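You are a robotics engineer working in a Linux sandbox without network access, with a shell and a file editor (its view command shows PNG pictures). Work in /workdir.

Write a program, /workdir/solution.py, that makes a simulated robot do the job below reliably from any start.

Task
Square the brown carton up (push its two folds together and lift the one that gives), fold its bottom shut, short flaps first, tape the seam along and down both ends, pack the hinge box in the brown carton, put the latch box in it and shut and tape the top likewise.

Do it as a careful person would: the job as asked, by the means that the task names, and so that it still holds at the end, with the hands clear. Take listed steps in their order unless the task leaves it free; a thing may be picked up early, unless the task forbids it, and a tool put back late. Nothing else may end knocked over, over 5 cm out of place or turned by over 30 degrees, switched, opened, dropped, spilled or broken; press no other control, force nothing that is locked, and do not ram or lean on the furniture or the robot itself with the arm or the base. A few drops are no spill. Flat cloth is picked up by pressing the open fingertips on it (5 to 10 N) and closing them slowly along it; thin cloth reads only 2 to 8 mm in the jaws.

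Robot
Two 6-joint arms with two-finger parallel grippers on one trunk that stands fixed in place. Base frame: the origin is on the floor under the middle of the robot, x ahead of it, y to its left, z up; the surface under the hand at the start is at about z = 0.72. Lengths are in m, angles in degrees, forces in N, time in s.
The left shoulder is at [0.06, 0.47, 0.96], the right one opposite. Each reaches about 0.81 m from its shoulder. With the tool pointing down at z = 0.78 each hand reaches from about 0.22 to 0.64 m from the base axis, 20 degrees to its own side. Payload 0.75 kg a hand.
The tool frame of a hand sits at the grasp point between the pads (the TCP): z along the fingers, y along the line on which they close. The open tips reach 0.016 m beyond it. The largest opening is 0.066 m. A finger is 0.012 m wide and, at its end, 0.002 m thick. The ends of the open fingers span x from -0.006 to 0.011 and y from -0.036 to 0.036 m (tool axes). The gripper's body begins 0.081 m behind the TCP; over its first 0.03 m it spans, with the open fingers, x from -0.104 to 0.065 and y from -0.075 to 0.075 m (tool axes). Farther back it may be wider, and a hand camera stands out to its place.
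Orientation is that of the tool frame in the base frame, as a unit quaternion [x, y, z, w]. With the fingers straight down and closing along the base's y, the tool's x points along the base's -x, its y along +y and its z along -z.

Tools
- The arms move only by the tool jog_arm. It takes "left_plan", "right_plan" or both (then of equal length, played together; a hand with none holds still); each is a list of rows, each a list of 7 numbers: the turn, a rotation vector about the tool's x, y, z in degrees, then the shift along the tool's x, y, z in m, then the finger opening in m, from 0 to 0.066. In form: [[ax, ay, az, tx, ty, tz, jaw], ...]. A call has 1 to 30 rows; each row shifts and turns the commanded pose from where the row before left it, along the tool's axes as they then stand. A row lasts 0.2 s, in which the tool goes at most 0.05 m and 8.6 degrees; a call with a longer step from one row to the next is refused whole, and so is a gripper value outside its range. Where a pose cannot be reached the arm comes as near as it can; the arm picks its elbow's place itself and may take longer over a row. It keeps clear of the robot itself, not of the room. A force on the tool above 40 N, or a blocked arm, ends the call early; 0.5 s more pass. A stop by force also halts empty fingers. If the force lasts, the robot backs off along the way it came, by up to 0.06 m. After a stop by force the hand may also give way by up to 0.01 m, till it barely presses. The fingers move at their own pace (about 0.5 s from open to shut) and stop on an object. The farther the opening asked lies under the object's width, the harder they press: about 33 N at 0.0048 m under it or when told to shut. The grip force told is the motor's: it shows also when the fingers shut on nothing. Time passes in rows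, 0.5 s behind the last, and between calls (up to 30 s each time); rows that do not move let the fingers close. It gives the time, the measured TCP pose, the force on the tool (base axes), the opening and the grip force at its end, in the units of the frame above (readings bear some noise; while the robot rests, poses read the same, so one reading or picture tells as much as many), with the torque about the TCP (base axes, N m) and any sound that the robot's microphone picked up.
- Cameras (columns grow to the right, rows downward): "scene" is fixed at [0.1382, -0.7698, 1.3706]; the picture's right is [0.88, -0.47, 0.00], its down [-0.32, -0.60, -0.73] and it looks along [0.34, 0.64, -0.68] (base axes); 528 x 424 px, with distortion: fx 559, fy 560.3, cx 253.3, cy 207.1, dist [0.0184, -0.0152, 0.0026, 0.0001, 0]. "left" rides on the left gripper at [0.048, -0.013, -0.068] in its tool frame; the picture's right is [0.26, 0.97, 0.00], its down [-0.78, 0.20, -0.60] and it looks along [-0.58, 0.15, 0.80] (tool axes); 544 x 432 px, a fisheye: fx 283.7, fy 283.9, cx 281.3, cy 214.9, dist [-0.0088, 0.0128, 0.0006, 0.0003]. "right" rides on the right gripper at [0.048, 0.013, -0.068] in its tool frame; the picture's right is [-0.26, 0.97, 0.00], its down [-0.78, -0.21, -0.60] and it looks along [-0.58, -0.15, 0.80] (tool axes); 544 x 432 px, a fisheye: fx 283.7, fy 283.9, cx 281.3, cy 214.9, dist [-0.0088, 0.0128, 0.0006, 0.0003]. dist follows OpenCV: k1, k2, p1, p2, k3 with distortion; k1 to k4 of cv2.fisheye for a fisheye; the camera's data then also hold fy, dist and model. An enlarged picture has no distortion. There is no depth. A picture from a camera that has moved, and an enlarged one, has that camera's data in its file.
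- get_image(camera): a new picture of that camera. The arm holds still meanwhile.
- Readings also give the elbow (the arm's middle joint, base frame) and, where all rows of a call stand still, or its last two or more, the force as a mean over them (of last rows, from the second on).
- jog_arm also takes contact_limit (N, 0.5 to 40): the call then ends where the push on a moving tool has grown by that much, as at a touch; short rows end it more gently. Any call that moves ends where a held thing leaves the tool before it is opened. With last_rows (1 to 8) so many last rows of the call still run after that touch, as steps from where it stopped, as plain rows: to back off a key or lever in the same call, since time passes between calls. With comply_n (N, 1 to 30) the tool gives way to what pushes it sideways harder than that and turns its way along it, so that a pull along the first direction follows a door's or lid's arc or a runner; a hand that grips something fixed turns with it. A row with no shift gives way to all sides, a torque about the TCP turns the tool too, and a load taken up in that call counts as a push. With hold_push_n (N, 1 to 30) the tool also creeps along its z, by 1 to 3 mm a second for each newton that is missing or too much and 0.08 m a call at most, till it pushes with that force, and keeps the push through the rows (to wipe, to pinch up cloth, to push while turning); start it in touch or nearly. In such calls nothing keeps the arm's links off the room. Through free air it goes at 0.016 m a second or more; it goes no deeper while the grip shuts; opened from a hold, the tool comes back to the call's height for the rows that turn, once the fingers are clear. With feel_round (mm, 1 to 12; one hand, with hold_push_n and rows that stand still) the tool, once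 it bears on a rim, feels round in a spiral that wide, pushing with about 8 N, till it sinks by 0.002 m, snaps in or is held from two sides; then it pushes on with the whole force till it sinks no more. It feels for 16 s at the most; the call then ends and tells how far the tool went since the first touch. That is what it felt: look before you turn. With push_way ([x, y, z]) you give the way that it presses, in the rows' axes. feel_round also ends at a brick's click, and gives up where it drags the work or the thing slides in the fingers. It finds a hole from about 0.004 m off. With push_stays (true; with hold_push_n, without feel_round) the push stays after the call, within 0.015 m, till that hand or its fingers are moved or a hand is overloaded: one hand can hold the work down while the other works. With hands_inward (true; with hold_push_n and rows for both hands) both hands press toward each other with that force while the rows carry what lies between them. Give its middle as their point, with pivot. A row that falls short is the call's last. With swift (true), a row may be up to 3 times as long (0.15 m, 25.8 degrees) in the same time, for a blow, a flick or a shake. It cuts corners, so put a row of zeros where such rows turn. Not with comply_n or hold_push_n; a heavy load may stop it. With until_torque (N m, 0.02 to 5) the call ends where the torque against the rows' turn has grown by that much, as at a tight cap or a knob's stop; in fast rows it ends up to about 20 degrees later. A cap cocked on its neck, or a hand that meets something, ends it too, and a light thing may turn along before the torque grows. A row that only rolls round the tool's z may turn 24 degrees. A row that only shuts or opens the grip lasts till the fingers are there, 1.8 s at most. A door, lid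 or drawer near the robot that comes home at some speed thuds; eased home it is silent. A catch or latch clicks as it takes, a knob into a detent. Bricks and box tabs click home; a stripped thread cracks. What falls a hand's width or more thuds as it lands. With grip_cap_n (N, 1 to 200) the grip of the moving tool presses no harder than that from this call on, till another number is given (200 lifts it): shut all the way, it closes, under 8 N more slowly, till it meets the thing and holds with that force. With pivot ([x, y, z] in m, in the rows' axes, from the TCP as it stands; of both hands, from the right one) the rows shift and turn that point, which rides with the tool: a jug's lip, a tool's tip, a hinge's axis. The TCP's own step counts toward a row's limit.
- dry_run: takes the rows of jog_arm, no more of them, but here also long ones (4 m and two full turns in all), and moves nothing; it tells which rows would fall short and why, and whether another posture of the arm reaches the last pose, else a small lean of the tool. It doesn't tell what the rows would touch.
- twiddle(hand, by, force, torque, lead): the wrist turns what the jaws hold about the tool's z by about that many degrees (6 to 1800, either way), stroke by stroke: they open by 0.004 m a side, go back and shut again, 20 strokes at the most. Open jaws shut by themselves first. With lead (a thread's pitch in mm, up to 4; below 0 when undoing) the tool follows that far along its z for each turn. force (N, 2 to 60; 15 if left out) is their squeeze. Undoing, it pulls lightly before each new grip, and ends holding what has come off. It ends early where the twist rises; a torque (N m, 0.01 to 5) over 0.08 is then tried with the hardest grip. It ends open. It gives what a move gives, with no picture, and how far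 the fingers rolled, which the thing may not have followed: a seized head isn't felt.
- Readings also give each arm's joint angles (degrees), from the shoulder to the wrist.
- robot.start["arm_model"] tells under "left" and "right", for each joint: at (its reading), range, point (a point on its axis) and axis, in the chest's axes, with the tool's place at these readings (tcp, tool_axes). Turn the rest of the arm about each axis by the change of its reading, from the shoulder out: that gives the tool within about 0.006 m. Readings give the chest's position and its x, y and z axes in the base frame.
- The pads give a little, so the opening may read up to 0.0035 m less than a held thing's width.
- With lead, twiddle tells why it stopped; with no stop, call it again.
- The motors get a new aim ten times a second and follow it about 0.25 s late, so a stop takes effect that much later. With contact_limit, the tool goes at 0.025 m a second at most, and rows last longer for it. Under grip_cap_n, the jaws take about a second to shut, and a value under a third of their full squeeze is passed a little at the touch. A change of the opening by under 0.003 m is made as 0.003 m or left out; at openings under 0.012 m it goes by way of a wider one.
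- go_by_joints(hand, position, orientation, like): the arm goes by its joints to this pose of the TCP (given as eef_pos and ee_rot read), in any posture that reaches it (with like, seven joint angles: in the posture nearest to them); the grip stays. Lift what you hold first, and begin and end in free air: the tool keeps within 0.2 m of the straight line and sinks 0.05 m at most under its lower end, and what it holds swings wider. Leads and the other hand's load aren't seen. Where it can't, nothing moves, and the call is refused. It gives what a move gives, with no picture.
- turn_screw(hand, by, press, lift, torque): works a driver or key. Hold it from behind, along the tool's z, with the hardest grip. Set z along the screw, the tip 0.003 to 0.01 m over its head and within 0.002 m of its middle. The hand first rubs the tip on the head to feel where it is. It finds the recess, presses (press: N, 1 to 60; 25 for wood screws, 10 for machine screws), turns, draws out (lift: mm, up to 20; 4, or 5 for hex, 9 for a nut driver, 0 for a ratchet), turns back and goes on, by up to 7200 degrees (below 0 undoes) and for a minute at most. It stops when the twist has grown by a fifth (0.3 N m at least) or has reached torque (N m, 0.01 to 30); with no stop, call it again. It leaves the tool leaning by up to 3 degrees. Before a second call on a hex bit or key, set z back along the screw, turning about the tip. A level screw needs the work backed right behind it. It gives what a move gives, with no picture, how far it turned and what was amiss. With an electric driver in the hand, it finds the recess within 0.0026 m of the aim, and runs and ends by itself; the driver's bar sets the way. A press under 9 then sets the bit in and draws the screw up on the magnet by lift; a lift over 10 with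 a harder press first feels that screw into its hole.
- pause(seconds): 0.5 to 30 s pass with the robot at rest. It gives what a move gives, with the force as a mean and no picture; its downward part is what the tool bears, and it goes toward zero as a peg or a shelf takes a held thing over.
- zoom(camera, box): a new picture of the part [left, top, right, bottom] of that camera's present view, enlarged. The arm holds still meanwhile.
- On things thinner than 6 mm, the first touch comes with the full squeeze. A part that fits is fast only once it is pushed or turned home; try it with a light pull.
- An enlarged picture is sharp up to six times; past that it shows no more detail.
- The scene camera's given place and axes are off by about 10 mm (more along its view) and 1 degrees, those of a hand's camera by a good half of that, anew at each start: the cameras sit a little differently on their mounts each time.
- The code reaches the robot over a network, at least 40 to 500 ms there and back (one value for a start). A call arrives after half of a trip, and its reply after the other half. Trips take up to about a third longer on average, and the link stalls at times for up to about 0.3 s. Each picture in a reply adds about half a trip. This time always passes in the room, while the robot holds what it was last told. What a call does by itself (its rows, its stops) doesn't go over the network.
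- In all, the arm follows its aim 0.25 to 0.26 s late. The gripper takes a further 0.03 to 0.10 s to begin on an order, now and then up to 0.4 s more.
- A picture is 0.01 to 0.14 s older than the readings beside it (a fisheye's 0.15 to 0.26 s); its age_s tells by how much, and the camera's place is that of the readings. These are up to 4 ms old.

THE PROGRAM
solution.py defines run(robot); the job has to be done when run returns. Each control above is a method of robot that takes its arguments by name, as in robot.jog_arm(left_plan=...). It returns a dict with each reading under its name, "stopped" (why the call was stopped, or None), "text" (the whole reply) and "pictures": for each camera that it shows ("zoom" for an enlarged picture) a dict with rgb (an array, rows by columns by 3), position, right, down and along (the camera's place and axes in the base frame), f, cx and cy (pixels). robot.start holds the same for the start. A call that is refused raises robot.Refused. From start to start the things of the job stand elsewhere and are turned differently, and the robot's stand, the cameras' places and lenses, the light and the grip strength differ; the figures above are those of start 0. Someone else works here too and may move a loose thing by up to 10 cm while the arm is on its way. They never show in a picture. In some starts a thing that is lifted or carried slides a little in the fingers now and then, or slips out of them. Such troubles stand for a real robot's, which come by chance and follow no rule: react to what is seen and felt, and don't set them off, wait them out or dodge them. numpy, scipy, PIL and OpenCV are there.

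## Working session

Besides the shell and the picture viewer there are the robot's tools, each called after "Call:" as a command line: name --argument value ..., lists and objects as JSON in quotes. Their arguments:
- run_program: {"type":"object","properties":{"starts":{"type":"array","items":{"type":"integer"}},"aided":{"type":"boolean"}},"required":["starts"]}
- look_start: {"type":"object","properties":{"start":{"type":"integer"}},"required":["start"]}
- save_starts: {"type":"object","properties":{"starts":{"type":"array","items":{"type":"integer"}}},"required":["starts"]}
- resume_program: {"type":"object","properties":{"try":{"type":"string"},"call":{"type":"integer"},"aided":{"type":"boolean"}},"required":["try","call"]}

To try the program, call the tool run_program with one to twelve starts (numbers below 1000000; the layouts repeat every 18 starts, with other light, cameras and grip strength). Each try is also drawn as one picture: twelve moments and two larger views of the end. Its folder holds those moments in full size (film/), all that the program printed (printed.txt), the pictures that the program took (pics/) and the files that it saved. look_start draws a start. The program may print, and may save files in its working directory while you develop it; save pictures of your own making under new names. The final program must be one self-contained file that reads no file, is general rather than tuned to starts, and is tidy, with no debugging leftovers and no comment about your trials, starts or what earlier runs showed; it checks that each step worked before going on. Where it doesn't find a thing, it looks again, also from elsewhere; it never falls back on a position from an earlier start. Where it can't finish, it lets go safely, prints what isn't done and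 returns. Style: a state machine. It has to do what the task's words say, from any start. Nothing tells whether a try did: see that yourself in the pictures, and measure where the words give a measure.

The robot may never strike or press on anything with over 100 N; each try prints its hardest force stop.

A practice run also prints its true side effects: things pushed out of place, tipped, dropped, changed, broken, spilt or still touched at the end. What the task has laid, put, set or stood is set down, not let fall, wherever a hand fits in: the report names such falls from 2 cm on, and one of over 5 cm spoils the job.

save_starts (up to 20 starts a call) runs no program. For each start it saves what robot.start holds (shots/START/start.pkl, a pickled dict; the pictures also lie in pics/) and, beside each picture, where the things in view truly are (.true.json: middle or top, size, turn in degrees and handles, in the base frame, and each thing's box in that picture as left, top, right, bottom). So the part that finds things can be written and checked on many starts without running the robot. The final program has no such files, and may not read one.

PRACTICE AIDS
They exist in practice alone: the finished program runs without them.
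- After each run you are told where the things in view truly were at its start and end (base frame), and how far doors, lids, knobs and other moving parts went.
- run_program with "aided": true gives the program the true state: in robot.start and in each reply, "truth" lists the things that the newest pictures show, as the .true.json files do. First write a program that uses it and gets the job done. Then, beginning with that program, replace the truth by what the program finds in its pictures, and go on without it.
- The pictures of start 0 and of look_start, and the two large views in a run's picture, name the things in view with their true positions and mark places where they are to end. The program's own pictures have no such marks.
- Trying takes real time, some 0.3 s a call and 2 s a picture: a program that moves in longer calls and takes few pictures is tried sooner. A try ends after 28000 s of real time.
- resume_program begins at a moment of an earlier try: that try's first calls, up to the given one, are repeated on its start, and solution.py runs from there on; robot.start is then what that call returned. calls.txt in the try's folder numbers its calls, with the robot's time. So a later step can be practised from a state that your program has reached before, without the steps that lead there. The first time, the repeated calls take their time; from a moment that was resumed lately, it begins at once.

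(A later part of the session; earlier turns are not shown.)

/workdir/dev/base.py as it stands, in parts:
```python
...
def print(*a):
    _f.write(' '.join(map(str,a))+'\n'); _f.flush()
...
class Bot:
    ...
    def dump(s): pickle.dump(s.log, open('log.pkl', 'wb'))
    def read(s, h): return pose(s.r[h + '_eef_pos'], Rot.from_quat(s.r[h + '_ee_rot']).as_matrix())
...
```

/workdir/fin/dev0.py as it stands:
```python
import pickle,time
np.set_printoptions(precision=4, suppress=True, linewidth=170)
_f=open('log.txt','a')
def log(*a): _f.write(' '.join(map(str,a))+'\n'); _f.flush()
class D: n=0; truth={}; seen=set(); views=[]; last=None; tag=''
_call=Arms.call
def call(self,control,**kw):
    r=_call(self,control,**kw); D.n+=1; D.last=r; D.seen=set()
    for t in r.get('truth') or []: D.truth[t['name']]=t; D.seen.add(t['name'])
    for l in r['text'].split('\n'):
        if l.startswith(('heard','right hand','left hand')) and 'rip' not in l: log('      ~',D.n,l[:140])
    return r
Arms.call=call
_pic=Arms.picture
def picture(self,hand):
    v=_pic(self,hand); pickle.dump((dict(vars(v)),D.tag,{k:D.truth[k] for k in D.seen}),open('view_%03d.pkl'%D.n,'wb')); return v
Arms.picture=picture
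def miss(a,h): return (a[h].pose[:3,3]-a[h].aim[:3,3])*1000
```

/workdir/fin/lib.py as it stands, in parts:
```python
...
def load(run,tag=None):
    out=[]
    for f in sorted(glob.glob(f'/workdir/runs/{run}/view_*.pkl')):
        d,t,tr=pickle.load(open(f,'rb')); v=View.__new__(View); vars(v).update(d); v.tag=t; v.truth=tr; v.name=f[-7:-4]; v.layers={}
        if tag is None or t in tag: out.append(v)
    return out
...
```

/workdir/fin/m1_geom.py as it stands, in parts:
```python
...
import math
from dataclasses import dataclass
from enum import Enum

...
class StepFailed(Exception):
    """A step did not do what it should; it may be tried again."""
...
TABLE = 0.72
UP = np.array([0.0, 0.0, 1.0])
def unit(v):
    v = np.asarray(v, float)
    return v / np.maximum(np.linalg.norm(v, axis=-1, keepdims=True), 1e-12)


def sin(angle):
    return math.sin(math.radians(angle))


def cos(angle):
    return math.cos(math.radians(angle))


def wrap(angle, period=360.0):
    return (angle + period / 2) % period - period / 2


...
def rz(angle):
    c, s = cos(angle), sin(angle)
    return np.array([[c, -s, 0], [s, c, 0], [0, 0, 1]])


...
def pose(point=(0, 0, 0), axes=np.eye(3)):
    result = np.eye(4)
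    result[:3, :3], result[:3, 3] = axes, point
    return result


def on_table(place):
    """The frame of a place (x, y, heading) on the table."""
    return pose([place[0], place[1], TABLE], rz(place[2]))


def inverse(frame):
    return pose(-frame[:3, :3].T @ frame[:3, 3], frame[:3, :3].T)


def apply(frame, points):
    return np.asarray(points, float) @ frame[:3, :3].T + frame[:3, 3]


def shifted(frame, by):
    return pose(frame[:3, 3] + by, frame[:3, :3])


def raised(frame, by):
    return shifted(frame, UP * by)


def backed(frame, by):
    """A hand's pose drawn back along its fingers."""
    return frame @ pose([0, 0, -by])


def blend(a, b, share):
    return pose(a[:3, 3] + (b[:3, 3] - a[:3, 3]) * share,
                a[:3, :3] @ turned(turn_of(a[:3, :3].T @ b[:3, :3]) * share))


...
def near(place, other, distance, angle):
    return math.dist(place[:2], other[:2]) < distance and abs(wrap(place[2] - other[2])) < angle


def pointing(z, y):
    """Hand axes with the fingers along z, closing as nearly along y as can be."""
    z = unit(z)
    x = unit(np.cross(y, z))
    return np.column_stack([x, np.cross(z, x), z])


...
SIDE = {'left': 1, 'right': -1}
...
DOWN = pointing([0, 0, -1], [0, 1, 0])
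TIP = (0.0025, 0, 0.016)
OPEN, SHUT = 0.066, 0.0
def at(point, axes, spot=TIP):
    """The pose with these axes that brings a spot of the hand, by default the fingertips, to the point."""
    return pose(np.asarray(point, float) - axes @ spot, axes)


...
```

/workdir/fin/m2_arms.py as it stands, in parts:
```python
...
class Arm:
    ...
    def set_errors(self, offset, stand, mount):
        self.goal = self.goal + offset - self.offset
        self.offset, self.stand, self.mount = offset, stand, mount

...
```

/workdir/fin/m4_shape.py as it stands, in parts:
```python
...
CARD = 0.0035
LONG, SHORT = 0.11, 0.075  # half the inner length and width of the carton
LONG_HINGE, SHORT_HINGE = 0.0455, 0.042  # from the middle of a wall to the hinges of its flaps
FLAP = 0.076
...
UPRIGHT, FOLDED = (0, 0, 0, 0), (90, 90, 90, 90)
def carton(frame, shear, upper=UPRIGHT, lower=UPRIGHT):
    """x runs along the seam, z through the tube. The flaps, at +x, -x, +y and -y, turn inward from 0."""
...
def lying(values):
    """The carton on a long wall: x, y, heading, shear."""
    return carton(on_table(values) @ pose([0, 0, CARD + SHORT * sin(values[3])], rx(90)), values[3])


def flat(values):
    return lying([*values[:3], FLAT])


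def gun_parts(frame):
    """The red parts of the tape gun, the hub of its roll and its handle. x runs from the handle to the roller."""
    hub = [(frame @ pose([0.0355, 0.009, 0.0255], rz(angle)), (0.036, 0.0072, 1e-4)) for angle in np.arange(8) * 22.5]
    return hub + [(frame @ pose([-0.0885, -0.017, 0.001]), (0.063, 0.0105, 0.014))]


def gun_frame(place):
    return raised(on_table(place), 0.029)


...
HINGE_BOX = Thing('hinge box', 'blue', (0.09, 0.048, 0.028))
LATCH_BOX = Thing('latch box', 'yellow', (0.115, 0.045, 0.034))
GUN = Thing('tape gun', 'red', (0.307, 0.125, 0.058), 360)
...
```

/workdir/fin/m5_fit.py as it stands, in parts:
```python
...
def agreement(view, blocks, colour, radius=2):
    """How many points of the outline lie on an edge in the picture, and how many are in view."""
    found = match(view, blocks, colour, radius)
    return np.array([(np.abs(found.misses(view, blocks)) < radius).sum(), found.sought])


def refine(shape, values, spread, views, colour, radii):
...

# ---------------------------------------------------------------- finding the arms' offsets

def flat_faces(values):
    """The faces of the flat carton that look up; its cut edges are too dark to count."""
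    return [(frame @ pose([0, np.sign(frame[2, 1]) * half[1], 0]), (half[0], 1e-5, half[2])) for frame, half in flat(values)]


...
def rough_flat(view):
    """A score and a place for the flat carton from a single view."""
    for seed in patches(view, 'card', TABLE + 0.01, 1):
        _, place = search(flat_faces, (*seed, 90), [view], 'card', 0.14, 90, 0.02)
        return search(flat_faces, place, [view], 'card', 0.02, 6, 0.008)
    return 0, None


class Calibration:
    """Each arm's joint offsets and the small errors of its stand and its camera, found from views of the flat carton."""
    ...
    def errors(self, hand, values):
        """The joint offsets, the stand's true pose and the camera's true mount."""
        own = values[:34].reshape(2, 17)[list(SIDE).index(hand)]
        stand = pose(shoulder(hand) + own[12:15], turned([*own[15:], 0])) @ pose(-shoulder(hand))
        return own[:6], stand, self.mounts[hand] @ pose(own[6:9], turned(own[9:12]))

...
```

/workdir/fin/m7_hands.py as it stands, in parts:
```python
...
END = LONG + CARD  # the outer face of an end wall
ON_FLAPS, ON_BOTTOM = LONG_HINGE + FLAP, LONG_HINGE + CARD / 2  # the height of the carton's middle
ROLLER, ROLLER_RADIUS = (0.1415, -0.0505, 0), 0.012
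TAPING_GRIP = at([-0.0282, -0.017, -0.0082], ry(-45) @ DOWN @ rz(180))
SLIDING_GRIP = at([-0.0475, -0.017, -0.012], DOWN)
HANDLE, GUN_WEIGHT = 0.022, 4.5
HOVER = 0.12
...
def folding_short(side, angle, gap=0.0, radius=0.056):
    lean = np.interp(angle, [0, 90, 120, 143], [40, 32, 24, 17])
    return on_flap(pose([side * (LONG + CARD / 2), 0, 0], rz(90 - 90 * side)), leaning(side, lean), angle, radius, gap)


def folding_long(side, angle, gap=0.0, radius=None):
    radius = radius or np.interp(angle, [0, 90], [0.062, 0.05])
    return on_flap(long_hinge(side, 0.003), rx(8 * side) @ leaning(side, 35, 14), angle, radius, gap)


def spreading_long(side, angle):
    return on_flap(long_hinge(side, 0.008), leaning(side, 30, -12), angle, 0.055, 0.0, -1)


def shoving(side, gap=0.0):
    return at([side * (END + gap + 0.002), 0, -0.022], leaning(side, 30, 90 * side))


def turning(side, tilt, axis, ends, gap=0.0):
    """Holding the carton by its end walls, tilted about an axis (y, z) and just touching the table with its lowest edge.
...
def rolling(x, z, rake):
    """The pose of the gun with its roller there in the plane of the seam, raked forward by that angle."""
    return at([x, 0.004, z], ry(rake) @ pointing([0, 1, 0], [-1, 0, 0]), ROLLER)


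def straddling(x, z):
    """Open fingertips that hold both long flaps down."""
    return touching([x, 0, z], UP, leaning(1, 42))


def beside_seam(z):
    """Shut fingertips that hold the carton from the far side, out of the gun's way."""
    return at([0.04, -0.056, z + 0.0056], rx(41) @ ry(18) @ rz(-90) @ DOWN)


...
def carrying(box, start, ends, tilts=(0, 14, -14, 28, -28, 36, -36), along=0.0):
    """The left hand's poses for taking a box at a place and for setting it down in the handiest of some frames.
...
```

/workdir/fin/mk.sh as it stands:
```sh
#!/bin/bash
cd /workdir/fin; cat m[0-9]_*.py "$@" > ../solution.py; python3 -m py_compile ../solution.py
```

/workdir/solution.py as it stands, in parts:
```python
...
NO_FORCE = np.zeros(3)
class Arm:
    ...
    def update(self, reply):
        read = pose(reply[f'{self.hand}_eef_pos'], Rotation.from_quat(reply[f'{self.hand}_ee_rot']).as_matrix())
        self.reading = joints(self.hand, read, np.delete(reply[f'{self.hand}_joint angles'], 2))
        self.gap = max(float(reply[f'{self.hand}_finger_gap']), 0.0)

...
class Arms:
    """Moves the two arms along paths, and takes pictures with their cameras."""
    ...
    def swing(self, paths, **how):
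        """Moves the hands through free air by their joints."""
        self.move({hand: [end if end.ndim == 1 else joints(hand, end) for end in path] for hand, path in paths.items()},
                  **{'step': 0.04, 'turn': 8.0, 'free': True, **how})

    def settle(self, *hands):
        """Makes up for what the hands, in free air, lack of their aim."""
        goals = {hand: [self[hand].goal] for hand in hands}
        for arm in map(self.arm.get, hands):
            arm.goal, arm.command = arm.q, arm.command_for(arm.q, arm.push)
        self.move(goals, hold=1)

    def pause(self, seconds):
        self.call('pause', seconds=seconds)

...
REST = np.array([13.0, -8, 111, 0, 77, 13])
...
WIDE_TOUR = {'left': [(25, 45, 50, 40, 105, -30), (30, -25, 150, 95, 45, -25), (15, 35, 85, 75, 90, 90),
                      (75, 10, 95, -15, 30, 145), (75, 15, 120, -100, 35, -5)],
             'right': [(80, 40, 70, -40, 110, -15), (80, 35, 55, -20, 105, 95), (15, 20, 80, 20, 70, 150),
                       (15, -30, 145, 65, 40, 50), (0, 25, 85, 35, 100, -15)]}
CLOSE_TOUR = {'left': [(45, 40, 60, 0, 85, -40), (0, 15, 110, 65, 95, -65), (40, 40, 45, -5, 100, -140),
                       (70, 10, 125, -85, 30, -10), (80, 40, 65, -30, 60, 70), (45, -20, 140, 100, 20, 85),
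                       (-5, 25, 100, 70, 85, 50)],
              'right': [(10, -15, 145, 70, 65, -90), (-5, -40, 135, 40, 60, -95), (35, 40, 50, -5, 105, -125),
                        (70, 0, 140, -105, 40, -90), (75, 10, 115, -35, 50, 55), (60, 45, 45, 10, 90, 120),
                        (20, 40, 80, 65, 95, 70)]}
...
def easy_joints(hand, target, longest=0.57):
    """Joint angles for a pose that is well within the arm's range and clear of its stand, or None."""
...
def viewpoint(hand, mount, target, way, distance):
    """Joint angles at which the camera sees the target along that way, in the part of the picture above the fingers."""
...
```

```bash
cd /workdir/fin; export OMP_NUM_THREADS=1 OPENBLAS_NUM_THREADS=1
cat > m8_skills.py <<'E'
# ---------------------------------------------------------------- what the hands do

FLAT_PLACE, FOLD_PLACE, TAPE_PLACE, GUN_PLACE = (0.41, -0.03, 90), (0.345, 0.03, 90), (0.35, -0.13, 132), (0.43, -0.55, 8)
BOX_PLACES = [(0.3, 0.33, 0), (0.3, 0.33, 180)] + [(0.54, 0.3, heading) for heading in range(0, 360, 45)]
BOTH_SHUT = {hand: SHUT for hand in SIDE}
NO_PUSH = {hand: NO_FORCE for hand in SIDE}


def each(make):
    """Something for each hand, made from its side."""
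    return {hand: make(side) for hand, side in SIDE.items()}


def steps(start, end, longest):
    return np.linspace(start, end, 1 + max(1, math.ceil(abs(end - start) / longest)))


def drag_flat(arms, start, end):
    """Draws the flat carton over the table with the open fingertips."""
    frames = [blend(on_table(start), on_table(end), share) for share in np.linspace(0, 1, 9)]
    for along in (-0.02, -0.07, -0.12):
        path = [frame @ at([along, 0, 0.011], rz(-90) @ DOWN) for frame in frames]
        if all(easy_joints('right', raised(hand, up), 0.58) is not None for hand in path for up in (0, HOVER)):
            break
    else:
        raise StepFailed('the flat carton is out of reach')
    arms.swing({'right': [raised(path[0], HOVER)]}, jaw={'right': OPEN}, hold=2)
    confirm(arms.picture('right'), flat_faces(start), 'card', 'flat carton')
    arms.move({'right': [raised(path[0], 0.012)]}, step=0.02, free=True)
    arms.move({'right': [raised(path[0], 0.004), path[0], path[0]]}, step=0.005, push={'right': -12 * UP})
    arms.move({'right': path[1:]}, step=0.012, turn=4)
    arms.move({'right': [path[-1], raised(path[-1], 0.005)]}, push=NO_PUSH)
    arms.move({'right': [raised(path[-1], HOVER)]})


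def square(arms, place):
    """Pushes the flat carton's two folds together, lifts the one that gives and bends it over till it stays square."""
    frame = on_table(place)
    axes = {'left': pointing([-0.85, 0, -1], [1, 0, -0.85]), 'right': pointing([0.8, 0, -1], [1, 0, 0.8])}

    def tip_at(hand, point):
        return frame @ at(point, axes[hand])

    def tip(hand):
        return apply(inverse(frame) @ arms[hand].pose, TIP)

    def beside(distance, z):
        return {hand: [tip_at(hand, [side * distance, 0, z])] for hand, side in SIDE.items()}

    arms.swing(beside(0.21, 0.16), jaw=BOTH_SHUT)
    arms.move(beside(0.21, 0.015), step=0.02, free=True)
    arms.move(beside(0.21, -0.003), step=0.005, push=each(lambda side: -5 * UP), hold=2)
    height = {'left': tip('left')[2] + 0.0015, 'right': tip('right')[2] + 0.0067}
    arms.move({hand: [tip_at(hand, [side * 0.205, 0, height[hand] + 0.002])] for hand, side in SIDE.items()},
              step=0.004, push=NO_PUSH, free=True)
    aims = {'left': np.array([0.192, 0, height['left']]), 'right': np.array([-0.194, 0, height['right']])}
    while aims['right'][0] - tip('right')[0] < 0.011 or aims['right'][0] < -0.19:
        if aims['right'][0] > -0.14:
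            raise StepFailed('the fingertips missed the folds of the flat carton')
        for hand, inward in (('left', -0.002), ('right', 0.004)):
            aims[hand] += [inward, -0.2 * tip(hand)[1], 0.4 * (height[hand] - tip(hand)[2])]
        arms.move({hand: [tip_at(hand, aim)] for hand, aim in aims.items()}, hold=1)
    crease = np.array([tip('right')[0] + 2 * SHORT, aims['right'][1], height['right'] - 0.0055])

    def arc(radius, *angles):
        return [tip_at('right', crease + radius * np.array([-cos(angle), 0, sin(angle)])) for angle in angles]

    arms.move({'right': [tip_at('right', aims['right'] + 0.006 * UP), *arc(crease[0] - aims['right'][0], 14)]}, step=0.002)
    arms.move({'right': arc(0.145, 22) + arc(0.147, 30, 45, 55, 65, 75, 85),
               'left': [tip_at('left', [0.186, 0, height['left']])]}, step=0.008)
    arms.move({'left': [tip_at('left', [0.21, 0, 0.01]), tip_at('left', [0.21, 0, 0.16])]}, step=0.02)
    arms.move({'right': arc(0.148, 95, 105, 115, 125, 131, 137)}, step=0.008)
    arms.pause(3)
    arms.move({'right': arc(0.152, 120, 105, 90) + arc(0.19, 80)}, step=0.008)
    arms.move({'right': [raised(arms['right'].aim, 0.06)]})


def clamp(arms, hold, way, jaw, force):
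    """Carries the carton between both hands, which press on its end walls.

    hold(side, stage, gap) is a hand's pose at a stage from 0 to 1; way is a list of stages and of lifts.
    """
    def through(*points):
        return each(lambda side: [raised(hold(side, stage, gap), lift) for stage, gap, lift in points])

    def inward(stage):
        return each(lambda side: force * unit(hold(side, stage, 0)[:3, 3] - hold(side, stage, 0.01)[:3, 3]))

    arms.swing(through((0, 0.035, 0.15)), jaw=jaw)
    arms.move(through((0, 0.022, 0)), free=True)
    arms.move(through((0, 0.002, 0)), step=0.008, free=True)
    arms.move(through(*[(0, 0, 0)] * 3), push=inward(0))
    arms.move(through((way[0][0], 0, way[0][1])), step=0.004)
    arms.move(through(*[(stage, 0, lift) for stage, lift in way[1:]]), step=0.013, turn=4.5, push=inward(1))
    arms.move(through((1, 0, 0)), step=0.004)
    arms.move(through((1, 0, 0), (1, 0, 0), (1, 0.025, 0)), step=0.01, push=NO_PUSH)
    arms.move(through((1, 0.035, 0.15)))


def shove(arms, mouth, place):
    end = raised(on_table(place), mouth[2, 3] - TABLE)
    clamp(arms, lambda side, stage, gap: blend(mouth, end, stage) @ shoving(side, gap),
          [(stage, 0.006) for stage in np.linspace(0, 1, 7)], BOTH_SHUT, 13)


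def turn_over(arms, start, end, tilts, axis, ends):
    def hold(side, stage, gap):
        tilt = tilts[0] + (tilts[1] - tilts[0]) * stage
        return blend(on_table(start), on_table(end), stage) @ turning(side, tilt, axis, ends, gap)

    stages = steps(0, 1, 10 / abs(tilts[1] - tilts[0]))
    clamp(arms, hold, [(stage, 0.016 if 0 < stage < 1 else 0.012) for stage in stages], {'left': SHUT, 'right': OPEN}, 12)


def sweep_flaps(arms, mouth, touch, start, end, force, step):
    """Both hands follow a pair of flaps from one angle to another, pushing harder and harder up to that force."""
    arms.move(each(lambda side: [mouth @ touch(side, angle)[0] for angle in steps(start, end, 15)[1:]]), step=step,
              push=each(lambda side: force * mouth[:3, :3] @ touch(side, end)[1]))


def withdraw(arms, mouth, outward, up):
    arms.move(each(lambda side: [shifted(arms[HAND_AT[side]].aim, mouth[:3, :3] @ [side * outward, 0, up])]))


HAND_AT = {side: hand for hand, side in SIDE.items()}


def spread_longs(arms, mouth, angle):
    """Bends the long flaps outward, so that the hands fit in between them."""
    arms.swing(each(lambda side: [raised(mouth @ spreading_long(side, 20)[0], 0.07)]), jaw=BOTH_SHUT)
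    arms.move(each(lambda side: [mouth @ spreading_long(side, 20)[0]]), free=True)
    sweep_flaps(arms, mouth, spreading_long, 20, -angle, 6, 0.01)
    arms.pause(4)
    sweep_flaps(arms, mouth, spreading_long, -angle, -0.3 * angle, 0, 0.02)
    withdraw(arms, mouth, 0, 0.09)


def fold_shorts(arms, mouth):
    """Folds the short flaps in and well past level, so that they spring back to level."""
    arms.swing(each(lambda side: [raised(mouth @ folding_short(side, 0, 0.03)[0], 0.08)]), jaw=BOTH_SHUT)
    arms.move(each(lambda side: [mouth @ folding_short(side, 0, 0.02)[0]]), free=True)
    sweep_flaps(arms, mouth, folding_short, 0, 90, 6, 0.01)
    sweep_flaps(arms, mouth, folding_short, 90, 145, 13, 0.008)
    arms.pause(5)
    sweep_flaps(arms, mouth, folding_short, 145, 75, 0, 0.012)
    withdraw(arms, mouth, 0.04, 0.1)


def fold_longs(arms, mouth, angles):
    start = dict(zip((-1, 1), angles))
    outside = each(lambda side: mouth @ folding_long(side, start[side], 0.012, FLAP + 0.022)[0])
    arms.swing({hand: [raised(target, 0.09)] for hand, target in outside.items()}, jaw=BOTH_SHUT)
    arms.move(each(lambda side: [outside[HAND_AT[side]], mouth @ folding_long(side, start[side], 0.012)[0]]), step=0.015, free=True)
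    angle = min(angles)
    for end, force in ((25, 5), (60, 8), (91, 11)):
        if end > angle:
            sweep_flaps(arms, mouth, folding_long, angle, end, force, 0.008)
            angle = end
    arms.pause(5)
    sweep_flaps(arms, mouth, folding_long, angle, 35, 0, 0.01)
    withdraw(arms, mouth, 0.06, 0.08)


def shut_on(arms, hand, name, width):
    arms.move(jaw={hand: SHUT}, hold=4)
    check_grip(arms, hand, name, width)


def check_grip(arms, hand, name, width):
    if abs(arms[hand].gap - width) > 0.005:
        raise StepFailed(f'the {name} is not in the jaws')


def take_box(arms, box, place, ends, **how):
    """Takes hold of a box, after a last look from close by. Returns the poses for taking it and for setting it down."""
    take, _ = carrying(box, place, ends, **how)
    arms.swing({'left': [backed(take, HOVER)]}, jaw={'left': OPEN}, hold=2)
    place = locate(box, arms.picture('left'), place)
    if place is None:
        raise StepFailed(f'the {box.name} is not where it was')
    take, put = carrying(box, place, ends, **how)
    arms.swing({'left': [backed(take, HOVER - 0.01)]})
    arms.move({'left': [backed(take, 0.04)]}, step=0.02, free=True)
    arms.settle('left')
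    arms.move({'left': [take]}, step=0.012)
    shut_on(arms, 'left', box.name, box.size[1])
    return take, put


def park_box(arms, box, place, spots):
    take, put = take_box(arms, box, place, [on_table(spot) for spot in spots])
    arms.move({'left': [raised(take, 0.044)]}, step=0.015)
    arms.swing({'left': [raised(blend(take, put, share), 0.044) for share in (0.33, 0.67, 1)]}, step=0.025)
    check_grip(arms, 'left', box.name, box.size[1])
    arms.move({'left': [raised(put, 0.01), put]}, step=0.008)
    arms.move(jaw={'left': OPEN}, hold=3)
    arms.move({'left': [backed(put, HOVER)]})


def pack_box(arms, box, place, bed):
    """Sets a box down on its bed in the carton."""
    take, put = take_box(arms, box, place, [bed], tilts=(14,), along=0.014)
    above = pose([*put[:2, 3], put[2, 3] - bed[2, 3] + 0.9], put[:3, :3])
    arms.move({'left': [raised(take, 0.18)]}, step=0.025)
    arms.swing({'left': [above]}, step=0.025, hold=2)
    check_grip(arms, 'left', box.name, box.size[1])
    arms.picture('left')
    arms.settle('left')
    arms.move({'left': [raised(put, 0.02)]}, step=0.015)
    arms.move({'left': [put]}, step=0.005)
    arms.move(jaw={'left': 0.062}, hold=3)
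    arms.move({'left': [raised(above, 0.03)]}, step=0.02, hold=2)
    arms.picture('left')


def to_handle(place, grip):
    """The way of the right hand to the gun's handle."""
    return [gun_frame(place) @ shifted(grip, by) for by in ([-0.02, 0, 0.16], [-0.02, 0, 0.06], [-0.012, 0, 0.012], 0)]


def take_gun(arms, place, grip):
    way = to_handle(place, grip)
    arms.swing({'right': way[:1]}, jaw={'right': 0.06}, hold=2)
    confirm(arms.picture('right'), GUN.shape(place), GUN.colour, GUN.name)
    arms.move({'right': way[1:2]}, free=True)
    arms.settle('right')
    arms.move({'right': way[2:]}, step=0.015)
    shut_on(arms, 'right', GUN.name, HANDLE)


def leave_gun(arms, place, grip):
    arms.move(jaw={'right': 0.06}, hold=3)
    arms.move({'right': to_handle(place, grip)[-2::-1]}, step=0.025)


def slide_gun(arms, start, end):
    take_gun(arms, start, SLIDING_GRIP)
    first, last = (gun_frame(place) @ SLIDING_GRIP for place in (start, end))
    arms.move({'right': [raised(first, 0.002), raised(last, 0.002), last]}, step=0.008, turn=4)
    leave_gun(arms, end, SLIDING_GRIP)


def lift_gun(arms, place):
    take_gun(arms, place, TAPING_GRIP)
    arms['right'].weight = (GUN_WEIGHT * UP, apply(inverse(TAPING_GRIP), [0.02, 0, 0]))
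    lying_there = gun_frame(place) @ TAPING_GRIP
    arms.move({'right': [raised(lying_there, 0.02)]}, step=0.005)
    arms.move({'right': [raised(lying_there, 0.15)]}, step=0.015, hold=2)
    check_grip(arms, 'right', GUN.name, HANDLE)
    arms.picture('right')


def lay_gun(arms, place):
    lying_there = gun_frame(place) @ TAPING_GRIP
    arms.swing({'right': [raised(lying_there, 0.15)]}, step=0.025)
    arms.move({'right': [raised(lying_there, 0.015)]}, step=0.015)
    arms.move({'right': [lying_there]}, step=0.004)
    arms['right'].weight = (NO_FORCE, TIP)
    arms.move({'right': [lying_there] * 2})
    leave_gun(arms, place, TAPING_GRIP)


def run_tape(arms, mouth):
    """Rolls the gun up the right end, along the seam and down the left end, while the left hand holds the flaps."""
    wall, top = END + ROLLER_RADIUS, 0.017

    def roll(force, *points):
        arms.move({'right': [mouth @ rolling(*point) @ TAPING_GRIP for point in points]}, step=0.006, turn=4,
                  push={'right': mouth[:3, :3] @ force})

    arms.swing({'right': [mouth @ rolling(-wall - 0.06, 0.03, -30) @ TAPING_GRIP]}, step=0.02, hold=2)
    check_grip(arms, 'right', GUN.name, HANDLE)
    arms.picture('left')
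    arms.picture('right')
    arms.swing({'left': [mouth @ straddling(0.06, 0.14), mouth @ straddling(0.02, 0.075)]}, jaw={'left': OPEN})
    arms.move({'left': [mouth @ straddling(0.02, 0.007)]}, step=0.01, push={'left': -14 * UP})
    arms['right'].contact = apply(inverse(TAPING_GRIP), ROLLER)
    roll(NO_FORCE, (-wall - 0.02, -0.035, -38), (-wall - 0.002, -0.035, -38))
    roll((7, 0, 0), (-wall, -0.035, -38))
    roll((7.5, 0, 0), (-wall, -0.008, -38))
    roll(NO_FORCE, (-wall - 0.001, 0.004, -34), (-0.121, 0.016, -28), (-0.112, 0.02, -22), (-0.103, 0.019, -18))
    roll((0, 0, -6), (-0.102, top, -18))
    roll((1, 0, -6), (-0.055, top, -3))
    arms.move({'left': [mouth @ straddling(0.02, 0.015), mouth @ straddling(0.03, 0.05)]}, step=0.008, push={'left': NO_FORCE})
    arms.swing({'left': [mouth @ beside_seam(0.04)]}, jaw={'left': SHUT})
    arms.move({'left': [mouth @ beside_seam(0.007)]}, step=0.008, push={'left': -12 * UP})
    roll((1, 0, -6), (-0.01, top, 8), (0.03, top, 18), (0.07, top, 27), (0.102, top, 34))
    roll(NO_FORCE, (0.113, 0.019, 40), (0.123, 0.014, 46), (wall + 0.003, 0.002, 52), (wall + 0.001, -0.01, 52))
    roll((-7, 0, 0), (wall, -0.011, 52))
    roll((-7.5, 0, 0), (wall, -0.035, 52))
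    roll(NO_FORCE, (wall, -0.035, 52), (wall + 0.015, -0.035, 48))
    roll(NO_FORCE, (wall + 0.035, 0, 30), (wall + 0.035, 0.05, 10), (wall + 0.03, 0.11, 0))
    arms['right'].contact = TIP
    held = arms['left'].aim
    arms.move({'left': [held, held, shifted(held, [0.02, 0.05, 0.08])]}, push={'left': NO_FORCE})


E
cat > m9_job.py <<'E'
# ---------------------------------------------------------------- the job

class State(Enum):
    """The steps of the job. Each looks first: it goes on if its aim is reached, else it acts and is entered again."""
    CALIBRATE = 'finding the flat carton'
    PARK_BOXES = 'making room'
    FETCH_FLAT = 'drawing the flat carton near'
    READY_GUN = 'laying the tape gun ready'
    RECALIBRATE = 'measuring the flat carton'
    SQUARE = 'squaring the carton up'
    STAND_UP = 'standing the carton up'
    SPREAD = 'opening the long flaps'
    PACK = 'packing the boxes'
    FOLD_SHORTS = 'folding the short flaps'
    FOLD_LONGS = 'folding the long flaps'
    TAPE = 'taping the seam'
    TURN_OVER = 'turning the carton over'
    RETURN_GUN = 'putting the tape gun back'
    DONE = 'done'


LOOKOUTS = {'left': [(0.42, 0.17), (0.3, 0.22), (0.54, 0.27), (0.5, 0.02), (0.32, 0.0)],
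            'right': [(0.43, -0.52), (0.33, -0.55), (0.52, -0.45), (0.42, -0.65)]}


class Job:
    def __init__(self, robot):
        self.arms = Arms(robot)
        self.calibration = Calibration({hand: self.arms[hand].mount for hand in SIDE})
        self.state = State.CALIBRATE
        self.visits = Counter()
        self.places = {}
        self.flat = self.gun_home = self.carton = None
        self.end = 'bottom'
        self.packed = []
        self.strokes = 0

    # ------------------------------------------------------------ looking

    def rest(self, *hands):
        self.arms.swing({hand: [REST] for hand in hands or SIDE})

    def view(self, hand, target, way=(0.15, 0, -1), distance=0.36):
        self.arms.swing({hand: [viewpoint(hand, self.arms[hand].mount, target, way, distance)]}, jaw={hand: OPEN}, hold=2)
        return self.arms.picture(hand)

    def tour(self, poses):
        """Looks at the flat carton from all sides, and so learns the errors of the arms."""
        self.rest()
        views = []
        for hand in SIDE:
            for q in poses[hand]:
                self.arms.swing({hand: [np.array(q, float)]}, jaw={hand: OPEN}, hold=2)
                views.append(self.arms.picture(hand))
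            self.rest(hand)
        self.flat = self.calibration.add(views)
        for hand in SIDE:
            self.arms[hand].set_errors(*self.calibration.errors(hand, self.calibration.values))

    def find(self, *things):
        """Looks for things where they were last, then from elsewhere."""
        hand = 'right' if GUN in things else 'left'
        known = [self.places[thing][:2] for thing in things if thing in self.places]
        missing = list(things)
        for target in known + LOOKOUTS[hand]:
            view = self.view(hand, (*target, TABLE + 0.02))
            for thing in list(missing):
                place = locate(thing, view)
                if place is not None:
                    self.places[thing] = place
                    missing.remove(thing)
            if not missing:
                return
        raise StepFailed(f'the {missing[0].name} is not to be seen')

    def find_flat(self):
        view = self.view('right', (*self.flat[:2], TABLE), (0.3, 0.5, -1), 0.4)
        self.flat = locate_flat(view, self.flat)

    def look(self):
        """Finds out how the carton stands, unless that is known. Returns the frame of its mouth."""
        if not self.carton.seen:
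            target, heading = (*self.carton.place[:2], TABLE + self.carton.height), self.carton.place[2]
            self.arms.swing({hand: [viewpoint(hand, self.arms[hand].mount, target, rz(heading) @ [-0.6 * side, -0.1, -0.8], 0.38)]
                             for hand, side in SIDE.items()}, jaw={hand: OPEN for hand in SIDE}, hold=2)
            self.views = [self.arms.picture(hand) for hand in SIDE]
            self.carton = locate_carton(self.views, self.carton)
        return self.carton.mouth

    def expect(self, **changes):
        self.carton = replace(self.carton, seen=False, **changes)

    def bring_to(self, place, distance, angle):
        """Returns the frame of the carton's mouth, once the carton stands at that place."""
        for _ in range(3):
            mouth = self.look()
            if near(self.carton.place, place, distance, angle):
                return mouth
            self.expect(place=place)
            shove(self.arms, mouth, place)
        raise StepFailed('the carton does not come to its place')

    # ------------------------------------------------------------ the states

    def calibrate(self):
        self.tour(WIDE_TOUR)
        return State.PARK_BOXES

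    def park_boxes(self):
        boxes = (HINGE_BOX, LATCH_BOX)
        self.find(*boxes)
        for box in sorted(boxes, key=lambda box: -self.places[box][1]):
            if not self.parked(box):
                self.park(box)
                return State.PARK_BOXES
        self.rest('left')
        return State.FETCH_FLAT

    def parked(self, box):
        return any(near(self.places[box], spot, 0.02, 25) for spot in BOX_PLACES)

    def park(self, box):
        others = [self.places[other] for other in (HINGE_BOX, LATCH_BOX) if other != box and other not in self.packed]
        spots = [spot for spot in BOX_PLACES if all(math.dist(spot[:2], other[:2]) > 0.125 for other in others)]
        park_box(self.arms, box, self.places.pop(box), spots)

    def fetch_flat(self):
        self.find_flat()
        if near(self.flat, FLAT_PLACE, 0.015, 5):
            return State.READY_GUN
        start, turn = self.flat, wrap(FLAT_PLACE[2] - self.flat[2])
        self.flat = np.array([*FLAT_PLACE[:2], start[2] + np.clip(turn, -50, 50)])
        drag_flat(self.arms, start, self.flat)
        return State.FETCH_FLAT

    def move_gun(self, place, distance, angle):
        """Says whether the gun lies at that place, and slides it there if not."""
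        self.find(GUN)
        start = self.places[GUN]
        if near(start, place, distance, angle):
            return True
        self.places[GUN] = np.array(place, float)
        slide_gun(self.arms, start, place)
        if self.gun_home is None:
            self.gun_home = start
        return False

    def ready_gun(self):
        if not self.move_gun(GUN_PLACE, 0.02, 8):
            return State.READY_GUN
        if self.gun_home is None:
            self.gun_home = self.places[GUN]
        return State.RECALIBRATE

    def recalibrate(self):
        self.tour(CLOSE_TOUR)
        return State.SQUARE if near(self.flat, FLAT_PLACE, 0.025, 8) else State.FETCH_FLAT

    def square(self):
        if self.carton is None:
            self.carton = Carton(apply(on_table(self.flat), [SHORT, 0, 0])[:2].tolist() + [self.flat[2]], ON_SIDE)
            square(self.arms, self.flat)
            return State.SQUARE
        self.look()
        return State.STAND_UP

    def stand_up(self):
        self.look()
        if self.carton.height == ON_FLAPS:
            return State.SPREAD
        start = self.carton.place
        self.expect(place=FOLD_PLACE, height=ON_FLAPS)
        turn_over(self.arms, start, FOLD_PLACE, (-90, 0), (-0.017, 0), (-ON_FLAPS, ON_FLAPS))
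        return State.STAND_UP

    def spread(self):
        mouth = self.bring_to(FOLD_PLACE, 0.025, 10)
        bend, enough = (50, -15) if self.end == 'bottom' else (72, -32)
        if max(self.carton.longs) < enough:
            return State.FOLD_SHORTS if self.end == 'bottom' else State.PACK
        self.expect(longs=(24 - bend, 24 - bend))
        spread_longs(self.arms, mouth, bend)
        return State.SPREAD

    def pack(self):
        for box in (HINGE_BOX, LATCH_BOX):
            if box not in self.packed:
                self.bring_to(FOLD_PLACE, 0.025, 10)
                floor = CARD + sum(other.size[2] for other in self.packed)
                bed = on_table(self.carton.place) @ pose([0, -0.005, floor], rz(-90))
                self.rest('right')
                self.arms.swing({'left': [REST]})
                self.find(box)
                self.expect()
                pack_box(self.arms, box, self.places[box], bed)
                self.packed.append(box)
                return State.PACK
        return State.FOLD_SHORTS

    def fold_shorts(self):
        mouth = self.bring_to(FOLD_PLACE, 0.025, 10)
        if min(self.carton.shorts) > 72:
            return State.FOLD_LONGS
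        self.expect(shorts=(86, 86))
        fold_shorts(self.arms, mouth)
        return State.FOLD_SHORTS

    def fold_longs(self):
        mouth = self.bring_to(FOLD_PLACE, 0.025, 10)
        angles = self.carton.longs
        if min(angles) > 38:
            self.strokes = 0
            return State.TAPE
        self.expect(longs=(53, 53))
        fold_longs(self.arms, mouth, angles)
        return State.FOLD_LONGS

    def tape(self):
        mouth = self.bring_to(TAPE_PLACE, 0.015, 5)
        if self.strokes:
            return State.TURN_OVER if self.end == 'bottom' else State.RETURN_GUN
        self.rest('right')
        if not self.move_gun(GUN_PLACE, 0.03, 12):
            return State.TAPE
        lift_gun(self.arms, self.places[GUN])
        self.expect(longs=(90, 90))
        run_tape(self.arms, mouth)
        self.strokes += 1
        lay_gun(self.arms, GUN_PLACE)
        self.rest('right')
        return State.TAPE

    def turn_over(self):
        self.look()
        if self.carton.height == ON_BOTTOM:
            self.end = 'top'
            return State.SPREAD
        self.bring_to(FOLD_PLACE, 0.025, 10)
        start = self.carton.place
        self.expect(place=FOLD_PLACE, height=ON_BOTTOM, shorts=(0, 0), longs=(0, 0))
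        turn_over(self.arms, start, FOLD_PLACE, (0, -180), (0, -0.0145), (-ON_FLAPS, ON_BOTTOM + CARD / 2))
        return State.TURN_OVER

    def return_gun(self):
        self.rest()
        if not self.move_gun(self.gun_home, 0.015, 8):
            return State.RETURN_GUN
        self.rest()
        return State.DONE

    def step(self):
        self.visits[self.state, self.end] += 1
        if self.visits[self.state, self.end] > 5:
            raise RuntimeError('too many visits')
        self.state = getattr(self, self.state.name.lower())()


def run(robot):
    job = Job(robot)
    while job.state != State.DONE:
        job.step()
E
python3 - <<'E'
s=open('m1_geom.py').read()
s=s.replace("from dataclasses import dataclass\n","from collections import Counter\nfrom dataclasses import dataclass, replace\n")
open('m1_geom.py','w').write(s)
s=open('m7_hands.py').read()
s=s.replace("ON_FLAPS, ON_BOTTOM = LONG_HINGE + FLAP, LONG_HINGE + CARD / 2  # the height of the carton's middle\n","")
open('m7_hands.py','w').write(s)
s=open('m4_shape.py').read()
s=s.replace('''def gun_parts(frame):''','''ON_SIDE, ON_FLAPS, ON_BOTTOM = SHORT + CARD, LONG_HINGE + FLAP, LONG_HINGE + CARD / 2  # heights of the carton's middle


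@dataclass(frozen=True)
class Carton:
    """The squared carton as it was seen, or as it is expected after a step. The angles are those of its upper flaps."""
    place: tuple
    height: float
    shear: float = SQUARE
    shorts: tuple = (0, 0)
    longs: tuple = (0, 0)
    seen: bool = False

    @property
    def mouth(self):
        return raised(on_table(self.place), self.height + SHORT_HINGE)

    @property
    def values(self):
        return np.array([*self.place, self.shear, *self.shorts, *self.longs], float)

    def shape(self, values):
        if self.height == ON_SIDE:
            return lying(values[:4])
        lower = UPRIGHT if self.height == ON_FLAPS else FOLDED
        return carton(raised(on_table(values), self.height), values[3], values[4:], lower)


def gun_parts(frame):''')
open('m4_shape.py','w').write(s)
s=open('m5_fit.py').read()
s=s.replace('''# ---------------------------------------------------------------- finding the arms''','''def confirm(view, blocks, colour, name):
    """Makes sure that a thing is still where it was seen."""
    on_edge, in_view = agreement(view, blocks, colour, 9)
    if on_edge < 0.5 * in_view:
        raise StepFailed(f'the {name} is not where it was')


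def locate_flat(view, expected):
    score, place = rough_flat(view)
    if score < 0.35:
        raise StepFailed('the flat carton is not in view')
    place[2] = expected[2] + wrap(place[2] - expected[2], 180)
    return refine(flat_faces, place, [0.02, 0.02, 10], [view], 'bright', (8, 5, 3))


def locate_carton(views, expected):
    return expected


# ---------------------------------------------------------------- finding the arms''')
open('m5_fit.py','w').write(s)
E
cat > dev1.py <<'E'
# development wrapper: logging, resume, truth comparison
import os,traceback
CFG=dict(resume=None,override=False,stop=None)
exec(open('/workdir/fin/cfg.py').read())
def true_carton(old):
    t=D.truth; P=[];Q=[]; A2,B2=LONG+CARD/2,SHORT+CARD/2
    def add(n,k,p):
        if n in D.fresh and k in t[n]: P.append(p); Q.append(t[n][k])
    add('brown carton','centre',[0,-B2,0])
    for w,p in (('left',[A2,0]),('right',[-A2,0]),('back',[0,B2]),('front',[0,-B2])):
        add('brown carton %s wall'%w,'centre',p+[0]); h=SHORT_HINGE if w in('left','right') else LONG_HINGE
        add('brown carton %s top flap'%w,'pivot',p+[h]); add('brown carton %s bottom flap'%w,'pivot',p+[-h])
    if len(P)<4: return None
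    P=np.array(P,float);Q=apply(D.G,Q); R=Rotation.align_vectors(Q-Q.mean(0),P-P.mean(0))[0].as_matrix(); c=Q.mean(0)-R@P.mean(0)
    flipx=R[:2,0]@[cos(old.place[2]),sin(old.place[2])]<0; x=-R[:,0] if flipx else R[:,0]; head=np.degrees(np.arctan2(x[1],x[0]))
    e='top' if R[2,2]>0 else 'bottom'; g=lambda w: t.get('brown carton %s %s flap'%(w,e),{}).get('now',np.nan)
    sh=(g('right'),g('left')) if flipx else (g('left'),g('right')); lo=(g('back'),g('front')) if np.cross(UP,x)@R[:,1]>0 else (g('front'),g('back'))
    hs=(ON_SIDE,) if abs(R[2,2])<0.5 else (ON_FLAPS,ON_BOTTOM); h=min(hs,key=lambda h:abs(c[2]-TABLE-h))
    D.ctilt=(round(c[2]-TABLE-h,4),R[2].round(2))
    return Carton((c[0],c[1],head),h,t['brown carton left wall']['now'],sh,lo,True)
def fmt(c): return 'x %.4f y %.4f h %.1f z %.3f sh %.1f S %.0f %.0f L %.0f %.0f'%(*c.place,c.height,c.shear,*c.shorts,*c.longs)
_lc=locate_carton
def locate_carton(views,expected):
    D.fresh=D.seen|D.before; tr=true_carton(expected) if D.truth else None; t0=time.time()
    pickle.dump((vars(expected),tr and vars(tr)),open('look_%03d.pkl'%D.n,'wb'))
    if tr: log(D.n,'  true',fmt(tr),*D.ctilt)
    if CFG['override'] and tr: return tr
    c=_lc(views,expected); log(D.n,'  seen',fmt(c),'%.1fs'%(time.time()-t0)); return c
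_pic2=Arms.picture
def picture2(self,hand):
    D.before=D.lastpic; v=_pic2(self,hand); D.lastpic=set(D.seen); return v
Arms.picture=picture2; D.lastpic=set(); D.G=pose()
NAMES={'hinge box':'hinge box','latch box':'latch box','tape gun':'red tape gun'}
def true_place(name):
    t=D.truth[name]; T=D.G@on_table([*t['centre'][:2],t['yaw']]); return np.array([T[0,3],T[1,3],np.degrees(np.arctan2(T[1,0],T[0,0]))])
_loc=locate
def locate(thing,view,about=None):
    p=_loc(thing,view,about); n=NAMES[thing.name]; o=''
    if n in D.seen:
        t=true_place(n); o='true %s z %.3f tilt %s'%(t.round(3),D.truth[n]['centre'][2],D.truth[n]['tilt'])
        if p is not None: o+=' err %.1f %.1f %.1f'%(*((p-t)[:2]*1e3),wrap(p[2]-t[2],thing.period))
    log(D.n,'  locate',thing.name,None if p is None else p.round(3),o); return p
_conf=confirm
def confirm(view,blocks,colour,name):
    log(D.n,'  confirm',name,agreement(view,blocks,colour,9)); _conf(view,blocks,colour,name)
def flat_true():
    c=D.truth['brown carton']; return np.r_[apply(pose(c['centre'],rz(c['yaw'])),[0.075,0,0])[:2],c['yaw']+180]
_tour=Job.tour
def tour(self,poses):
    _tour(self,poses); o=''
    if D.truth: D.G=on_table(self.flat)@inverse(on_table(flat_true())); o=((self.flat-flat_true())*[1e3,1e3,1]).round(1)
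    log(D.n,'  flat',self.flat,o)
Job.tour=tour
_move=Arms.move
def move(self,paths=None,jaw=None,push=None,**kw):
    import inspect
    try: _move(self,paths,jaw,push,**kw)
    finally:
        fr=[f for f in inspect.stack(0)[1:5] if f.function not in ('swing','settle','move','sweep_flaps','roll','withdraw')][0]
        hs=[h for h in SIDE if h in (paths or {}) or h in (jaw or {}) or h in (push or {})]
        _m.write('%d %s:%d '%(D.n,fr.function,fr.lineno)+' | '.join('%s tip %s miss %s F %s gap %.4f'%(h[0],apply(self[h].pose,TIP).round(4),((apply(self[h].pose,self[h].contact)-apply(self[h].aim,self[h].contact))*1e3).round(1),np.round(D.last.get(h+'_wrist_force',0)),self[h].gap) for h in hs)+'\n'); _m.flush()
Arms.move=move; _m=open('moves.txt','a')
_step=Job.step
def step(self):
    r=self.arms.robot; self.arms.robot=None; P=D.states.setdefault(D.n,pickle.dumps((plain(self),D.G,D.truth))); self.arms.robot=r
    pickle.dump(D.states,open('states.pkl','wb')); D.tag=self.state.name+'/'+self.end
    log('[%d]'%D.n,D.tag,'t=%s'%(D.last or {}).get('clock',''))
    if CFG['stop'] and D.tag.startswith(CFG['stop']): self.state=State.DONE; return
    _step(self)
Job.step=step; D.states={}
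def plain(o):
    if isinstance(o,(State,Thing)): return ('@',type(o).__name__,o.name)
    if type(o).__name__ in ('Job','Arms','Arm','Calibration','View','Match','Outline','Carton'):
        return ('#',type(o).__name__,{k:plain(v) for k,v in vars(o).items() if k!='layers'})
    if isinstance(o,dict): return ('{',type(o).__name__,[(plain(k),plain(v)) for k,v in o.items()])
    if isinstance(o,(list,tuple)): return ('[',type(o).__name__,[plain(v) for v in o])
    return o
def rich(o):
    if not isinstance(o,tuple): return o
    k,n,v=o
    if k=='@': return State[v] if n=='State' else {t.name:t for t in (HINGE_BOX,LATCH_BOX,GUN)}[v]
    if k=='#':
        c=globals()[n]; x=c.__new__(c); vars(x).update({a:rich(b) for a,b in v.items()})
        if n=='View': x.layers={}
        return x
    if k=='{': d={rich(a):rich(b) for a,b in v}; return Counter(d) if n=='Counter' else d
    return (tuple if n=='tuple' else list)(rich(a) for a in v)
_init=Job.__init__
def init(self,robot):
    if not CFG['resume']: return _init(self,robot)
    run_,n=CFG['resume']; S=pickle.load(open(f'/workdir/runs/{run_}/states.pkl','rb')); D.states={k:v for k,v in S.items() if k<=n}
    try: _init(self,type('R',(),{'start':pickle.load(open('/workdir/shots/0/start.pkl','rb'))}))
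    except Exception: traceback.print_exc()
    p,D.G,D.truth=pickle.loads(S[n]); vars(self).update(vars(rich(p))); self.arms.robot=robot; D.n=n
Job.__init__=init
_run=run
def run(robot):
    try: _run(robot)
    except Exception: log(traceback.format_exc()); print(traceback.format_exc()[-300:])
E
echo "CFG.update(override=True)" > cfg.py; ./mk.sh dev0.py dev1.py; python3 -c "
exec(open('../solution.py').read())"; rm -f log.txt moves.txt
```

```text
(no output)
```

Call:
run_program --starts '[0]' --aided true

```text
start 0: the program ran to its end; ended at 120 s after 62 calls; force stops 1, the hardest at 43 N; side effects: pk carton back is still touched; picture: runs/060_start0/film.png
truly, at the start (base frame, m): brown carton middle [0.32, -0.135, 0.722], turned -90.0 degrees; hinge box middle [0.394, 0.201, 0.734], turned -170.0 degrees; brown carton inside top [0.28, -0.135, 0.798], turned -90.0 degrees; latch box middle [0.444, 0.1, 0.737], turned 175.0 degrees; brown carton left wall middle [0.32, -0.1, 0.728], turned to 2.0 degrees (shut 90.0, open 0.0); brown carton left top flap middle [0.4, -0.1, 0.728], turned to 0.0 degrees (shut 90.0, open 0.0); brown carton left bottom flap middle [0.24, -0.1, 0.728], turned to 0.0 degrees (shut 90.0, open 0.0); brown carton front top flap middle [0.404, -0.135, 0.722], turned to 0.0 degrees (shut 90.0, open 0.0); brown carton front bottom flap middle [0.236, -0.135, 0.722], turned to 0.0 degrees (shut 90.0, open 0.0); brown carton back wall middle [0.32, -0.285, 0.731], turned to 178.0 degrees (shut 90.0, open 0.0); brown carton back top flap middle [0.404, -0.285, 0.731], turned to 0.0 degrees (shut 90.0, open 0.0); brown carton back bottom flap middle [0.236, -0.285, 0.731], turned to 0.0 degrees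 (shut 90.0, open 0.0); brown carton right wall middle [0.32, -0.32, 0.724], turned to 2.0 degrees (shut 90.0, open 0.0); brown carton right top flap middle [0.4, -0.32, 0.724], turned to -0.0 degrees (shut 90.0, open 0.0); brown carton right bottom flap middle [0.24, -0.32, 0.724], turned to -0.0 degrees (shut 90.0, open 0.0); leaflet middle [0.699, -0.21, 0.853], turned -90.0 degrees
truly, at the end (base frame, m): brown carton middle [0.325, -0.129, 0.722], turned -91.0 degrees; hinge box middle [0.304, 0.329, 0.734], turned 180.0 degrees; brown carton inside top [0.286, -0.129, 0.798], turned -91.0 degrees; latch box middle [0.543, 0.297, 0.737], turned 180.0 degrees; brown carton back wall middle [0.324, -0.279, 0.731], turned to 178.0 degrees (shut 90.0, open 0.0); brown carton right wall middle [0.323, -0.314, 0.724], turned to 2.0 degrees (shut 90.0, open 0.0); brown carton back top flap middle [0.408, -0.28, 0.731], turned to 0.0 degrees (shut 90.0, open 0.0); brown carton back bottom flap middle [0.24, -0.278, 0.731], turned to 0.0 degrees (shut 90.0, open 0.0); brown carton right top flap middle [0.403, -0.315, 0.724], turned to 0.0 degrees (shut 90.0, open 0.0); brown carton right bottom flap middle [0.243, -0.313, 0.724], turned to 0.0 degrees (shut 90.0, open 0.0); brown carton front top flap middle [0.409, -0.13, 0.722], turned to 0.1 degrees (shut 90.0, open 0.0); brown carton front bottom flap middle [0.242, -0.128, 0.722], turned to 0.3 degrees (shut 90.0, open 0.0); brown carton left wall middle [0.326, -0.094, 0.728], turned to 2.0 degrees (shut 90.0, open 0.0); brown carton left top flap middle [0.406, -0.095, 0.728], turned to 0.0 degrees (shut 90.0, open 0.0); brown carton left bottom flap middle [0.246, -0.093, 0.728], turned to -0.0 degrees (shut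 90.0, open 0.0); red tape gun middle [0.354, -0.556, 0.749], turned 10.0 degrees
truly, parts that move: brown carton left wall turns from 90 (shut) to 0 (open) degrees: 2 at the start, 2 to 2 on the way, 2 at the end; brown carton left top flap turns from 90 (shut) to 0 (open) degrees: 0 at the start, 0 to 0 on the way, 0 at the end; brown carton left bottom flap turns from 90 (shut) to 0 (open) degrees: 0 at the start, 0 to 0 on the way, -0 at the end; brown carton front top flap turns from 90 (shut) to 0 (open) degrees: 0 at the start, 0 to 0.1 on the way, 0.1 at the end; brown carton front bottom flap turns from 90 (shut) to 0 (open) degrees: 0 at the start, 0 to 0.3 on the way, 0.3 at the end; brown carton back wall turns from 90 (shut) to 0 (open) degrees: 178 at the start, 178 to 178 on the way, 178 at the end; brown carton back top flap turns from 90 (shut) to 0 (open) degrees: 0 at the start, 0 to 0 on the way, 0 at the end; brown carton back bottom flap turns from 90 (shut) to 0 (open) degrees: 0 at the start, 0 to 0 on the way, 0 at the end
lution.py", line 328, in move
    raise StepFailed(f'the arm was stopped: {reply["stopped"]}')
<run_path>.StepFailed: the arm was stopped: stopped in row 3 (right hand): the force on the tool passed its limit at 43 N (the readings are from after the stop); the commanded pose is now the measured one
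```

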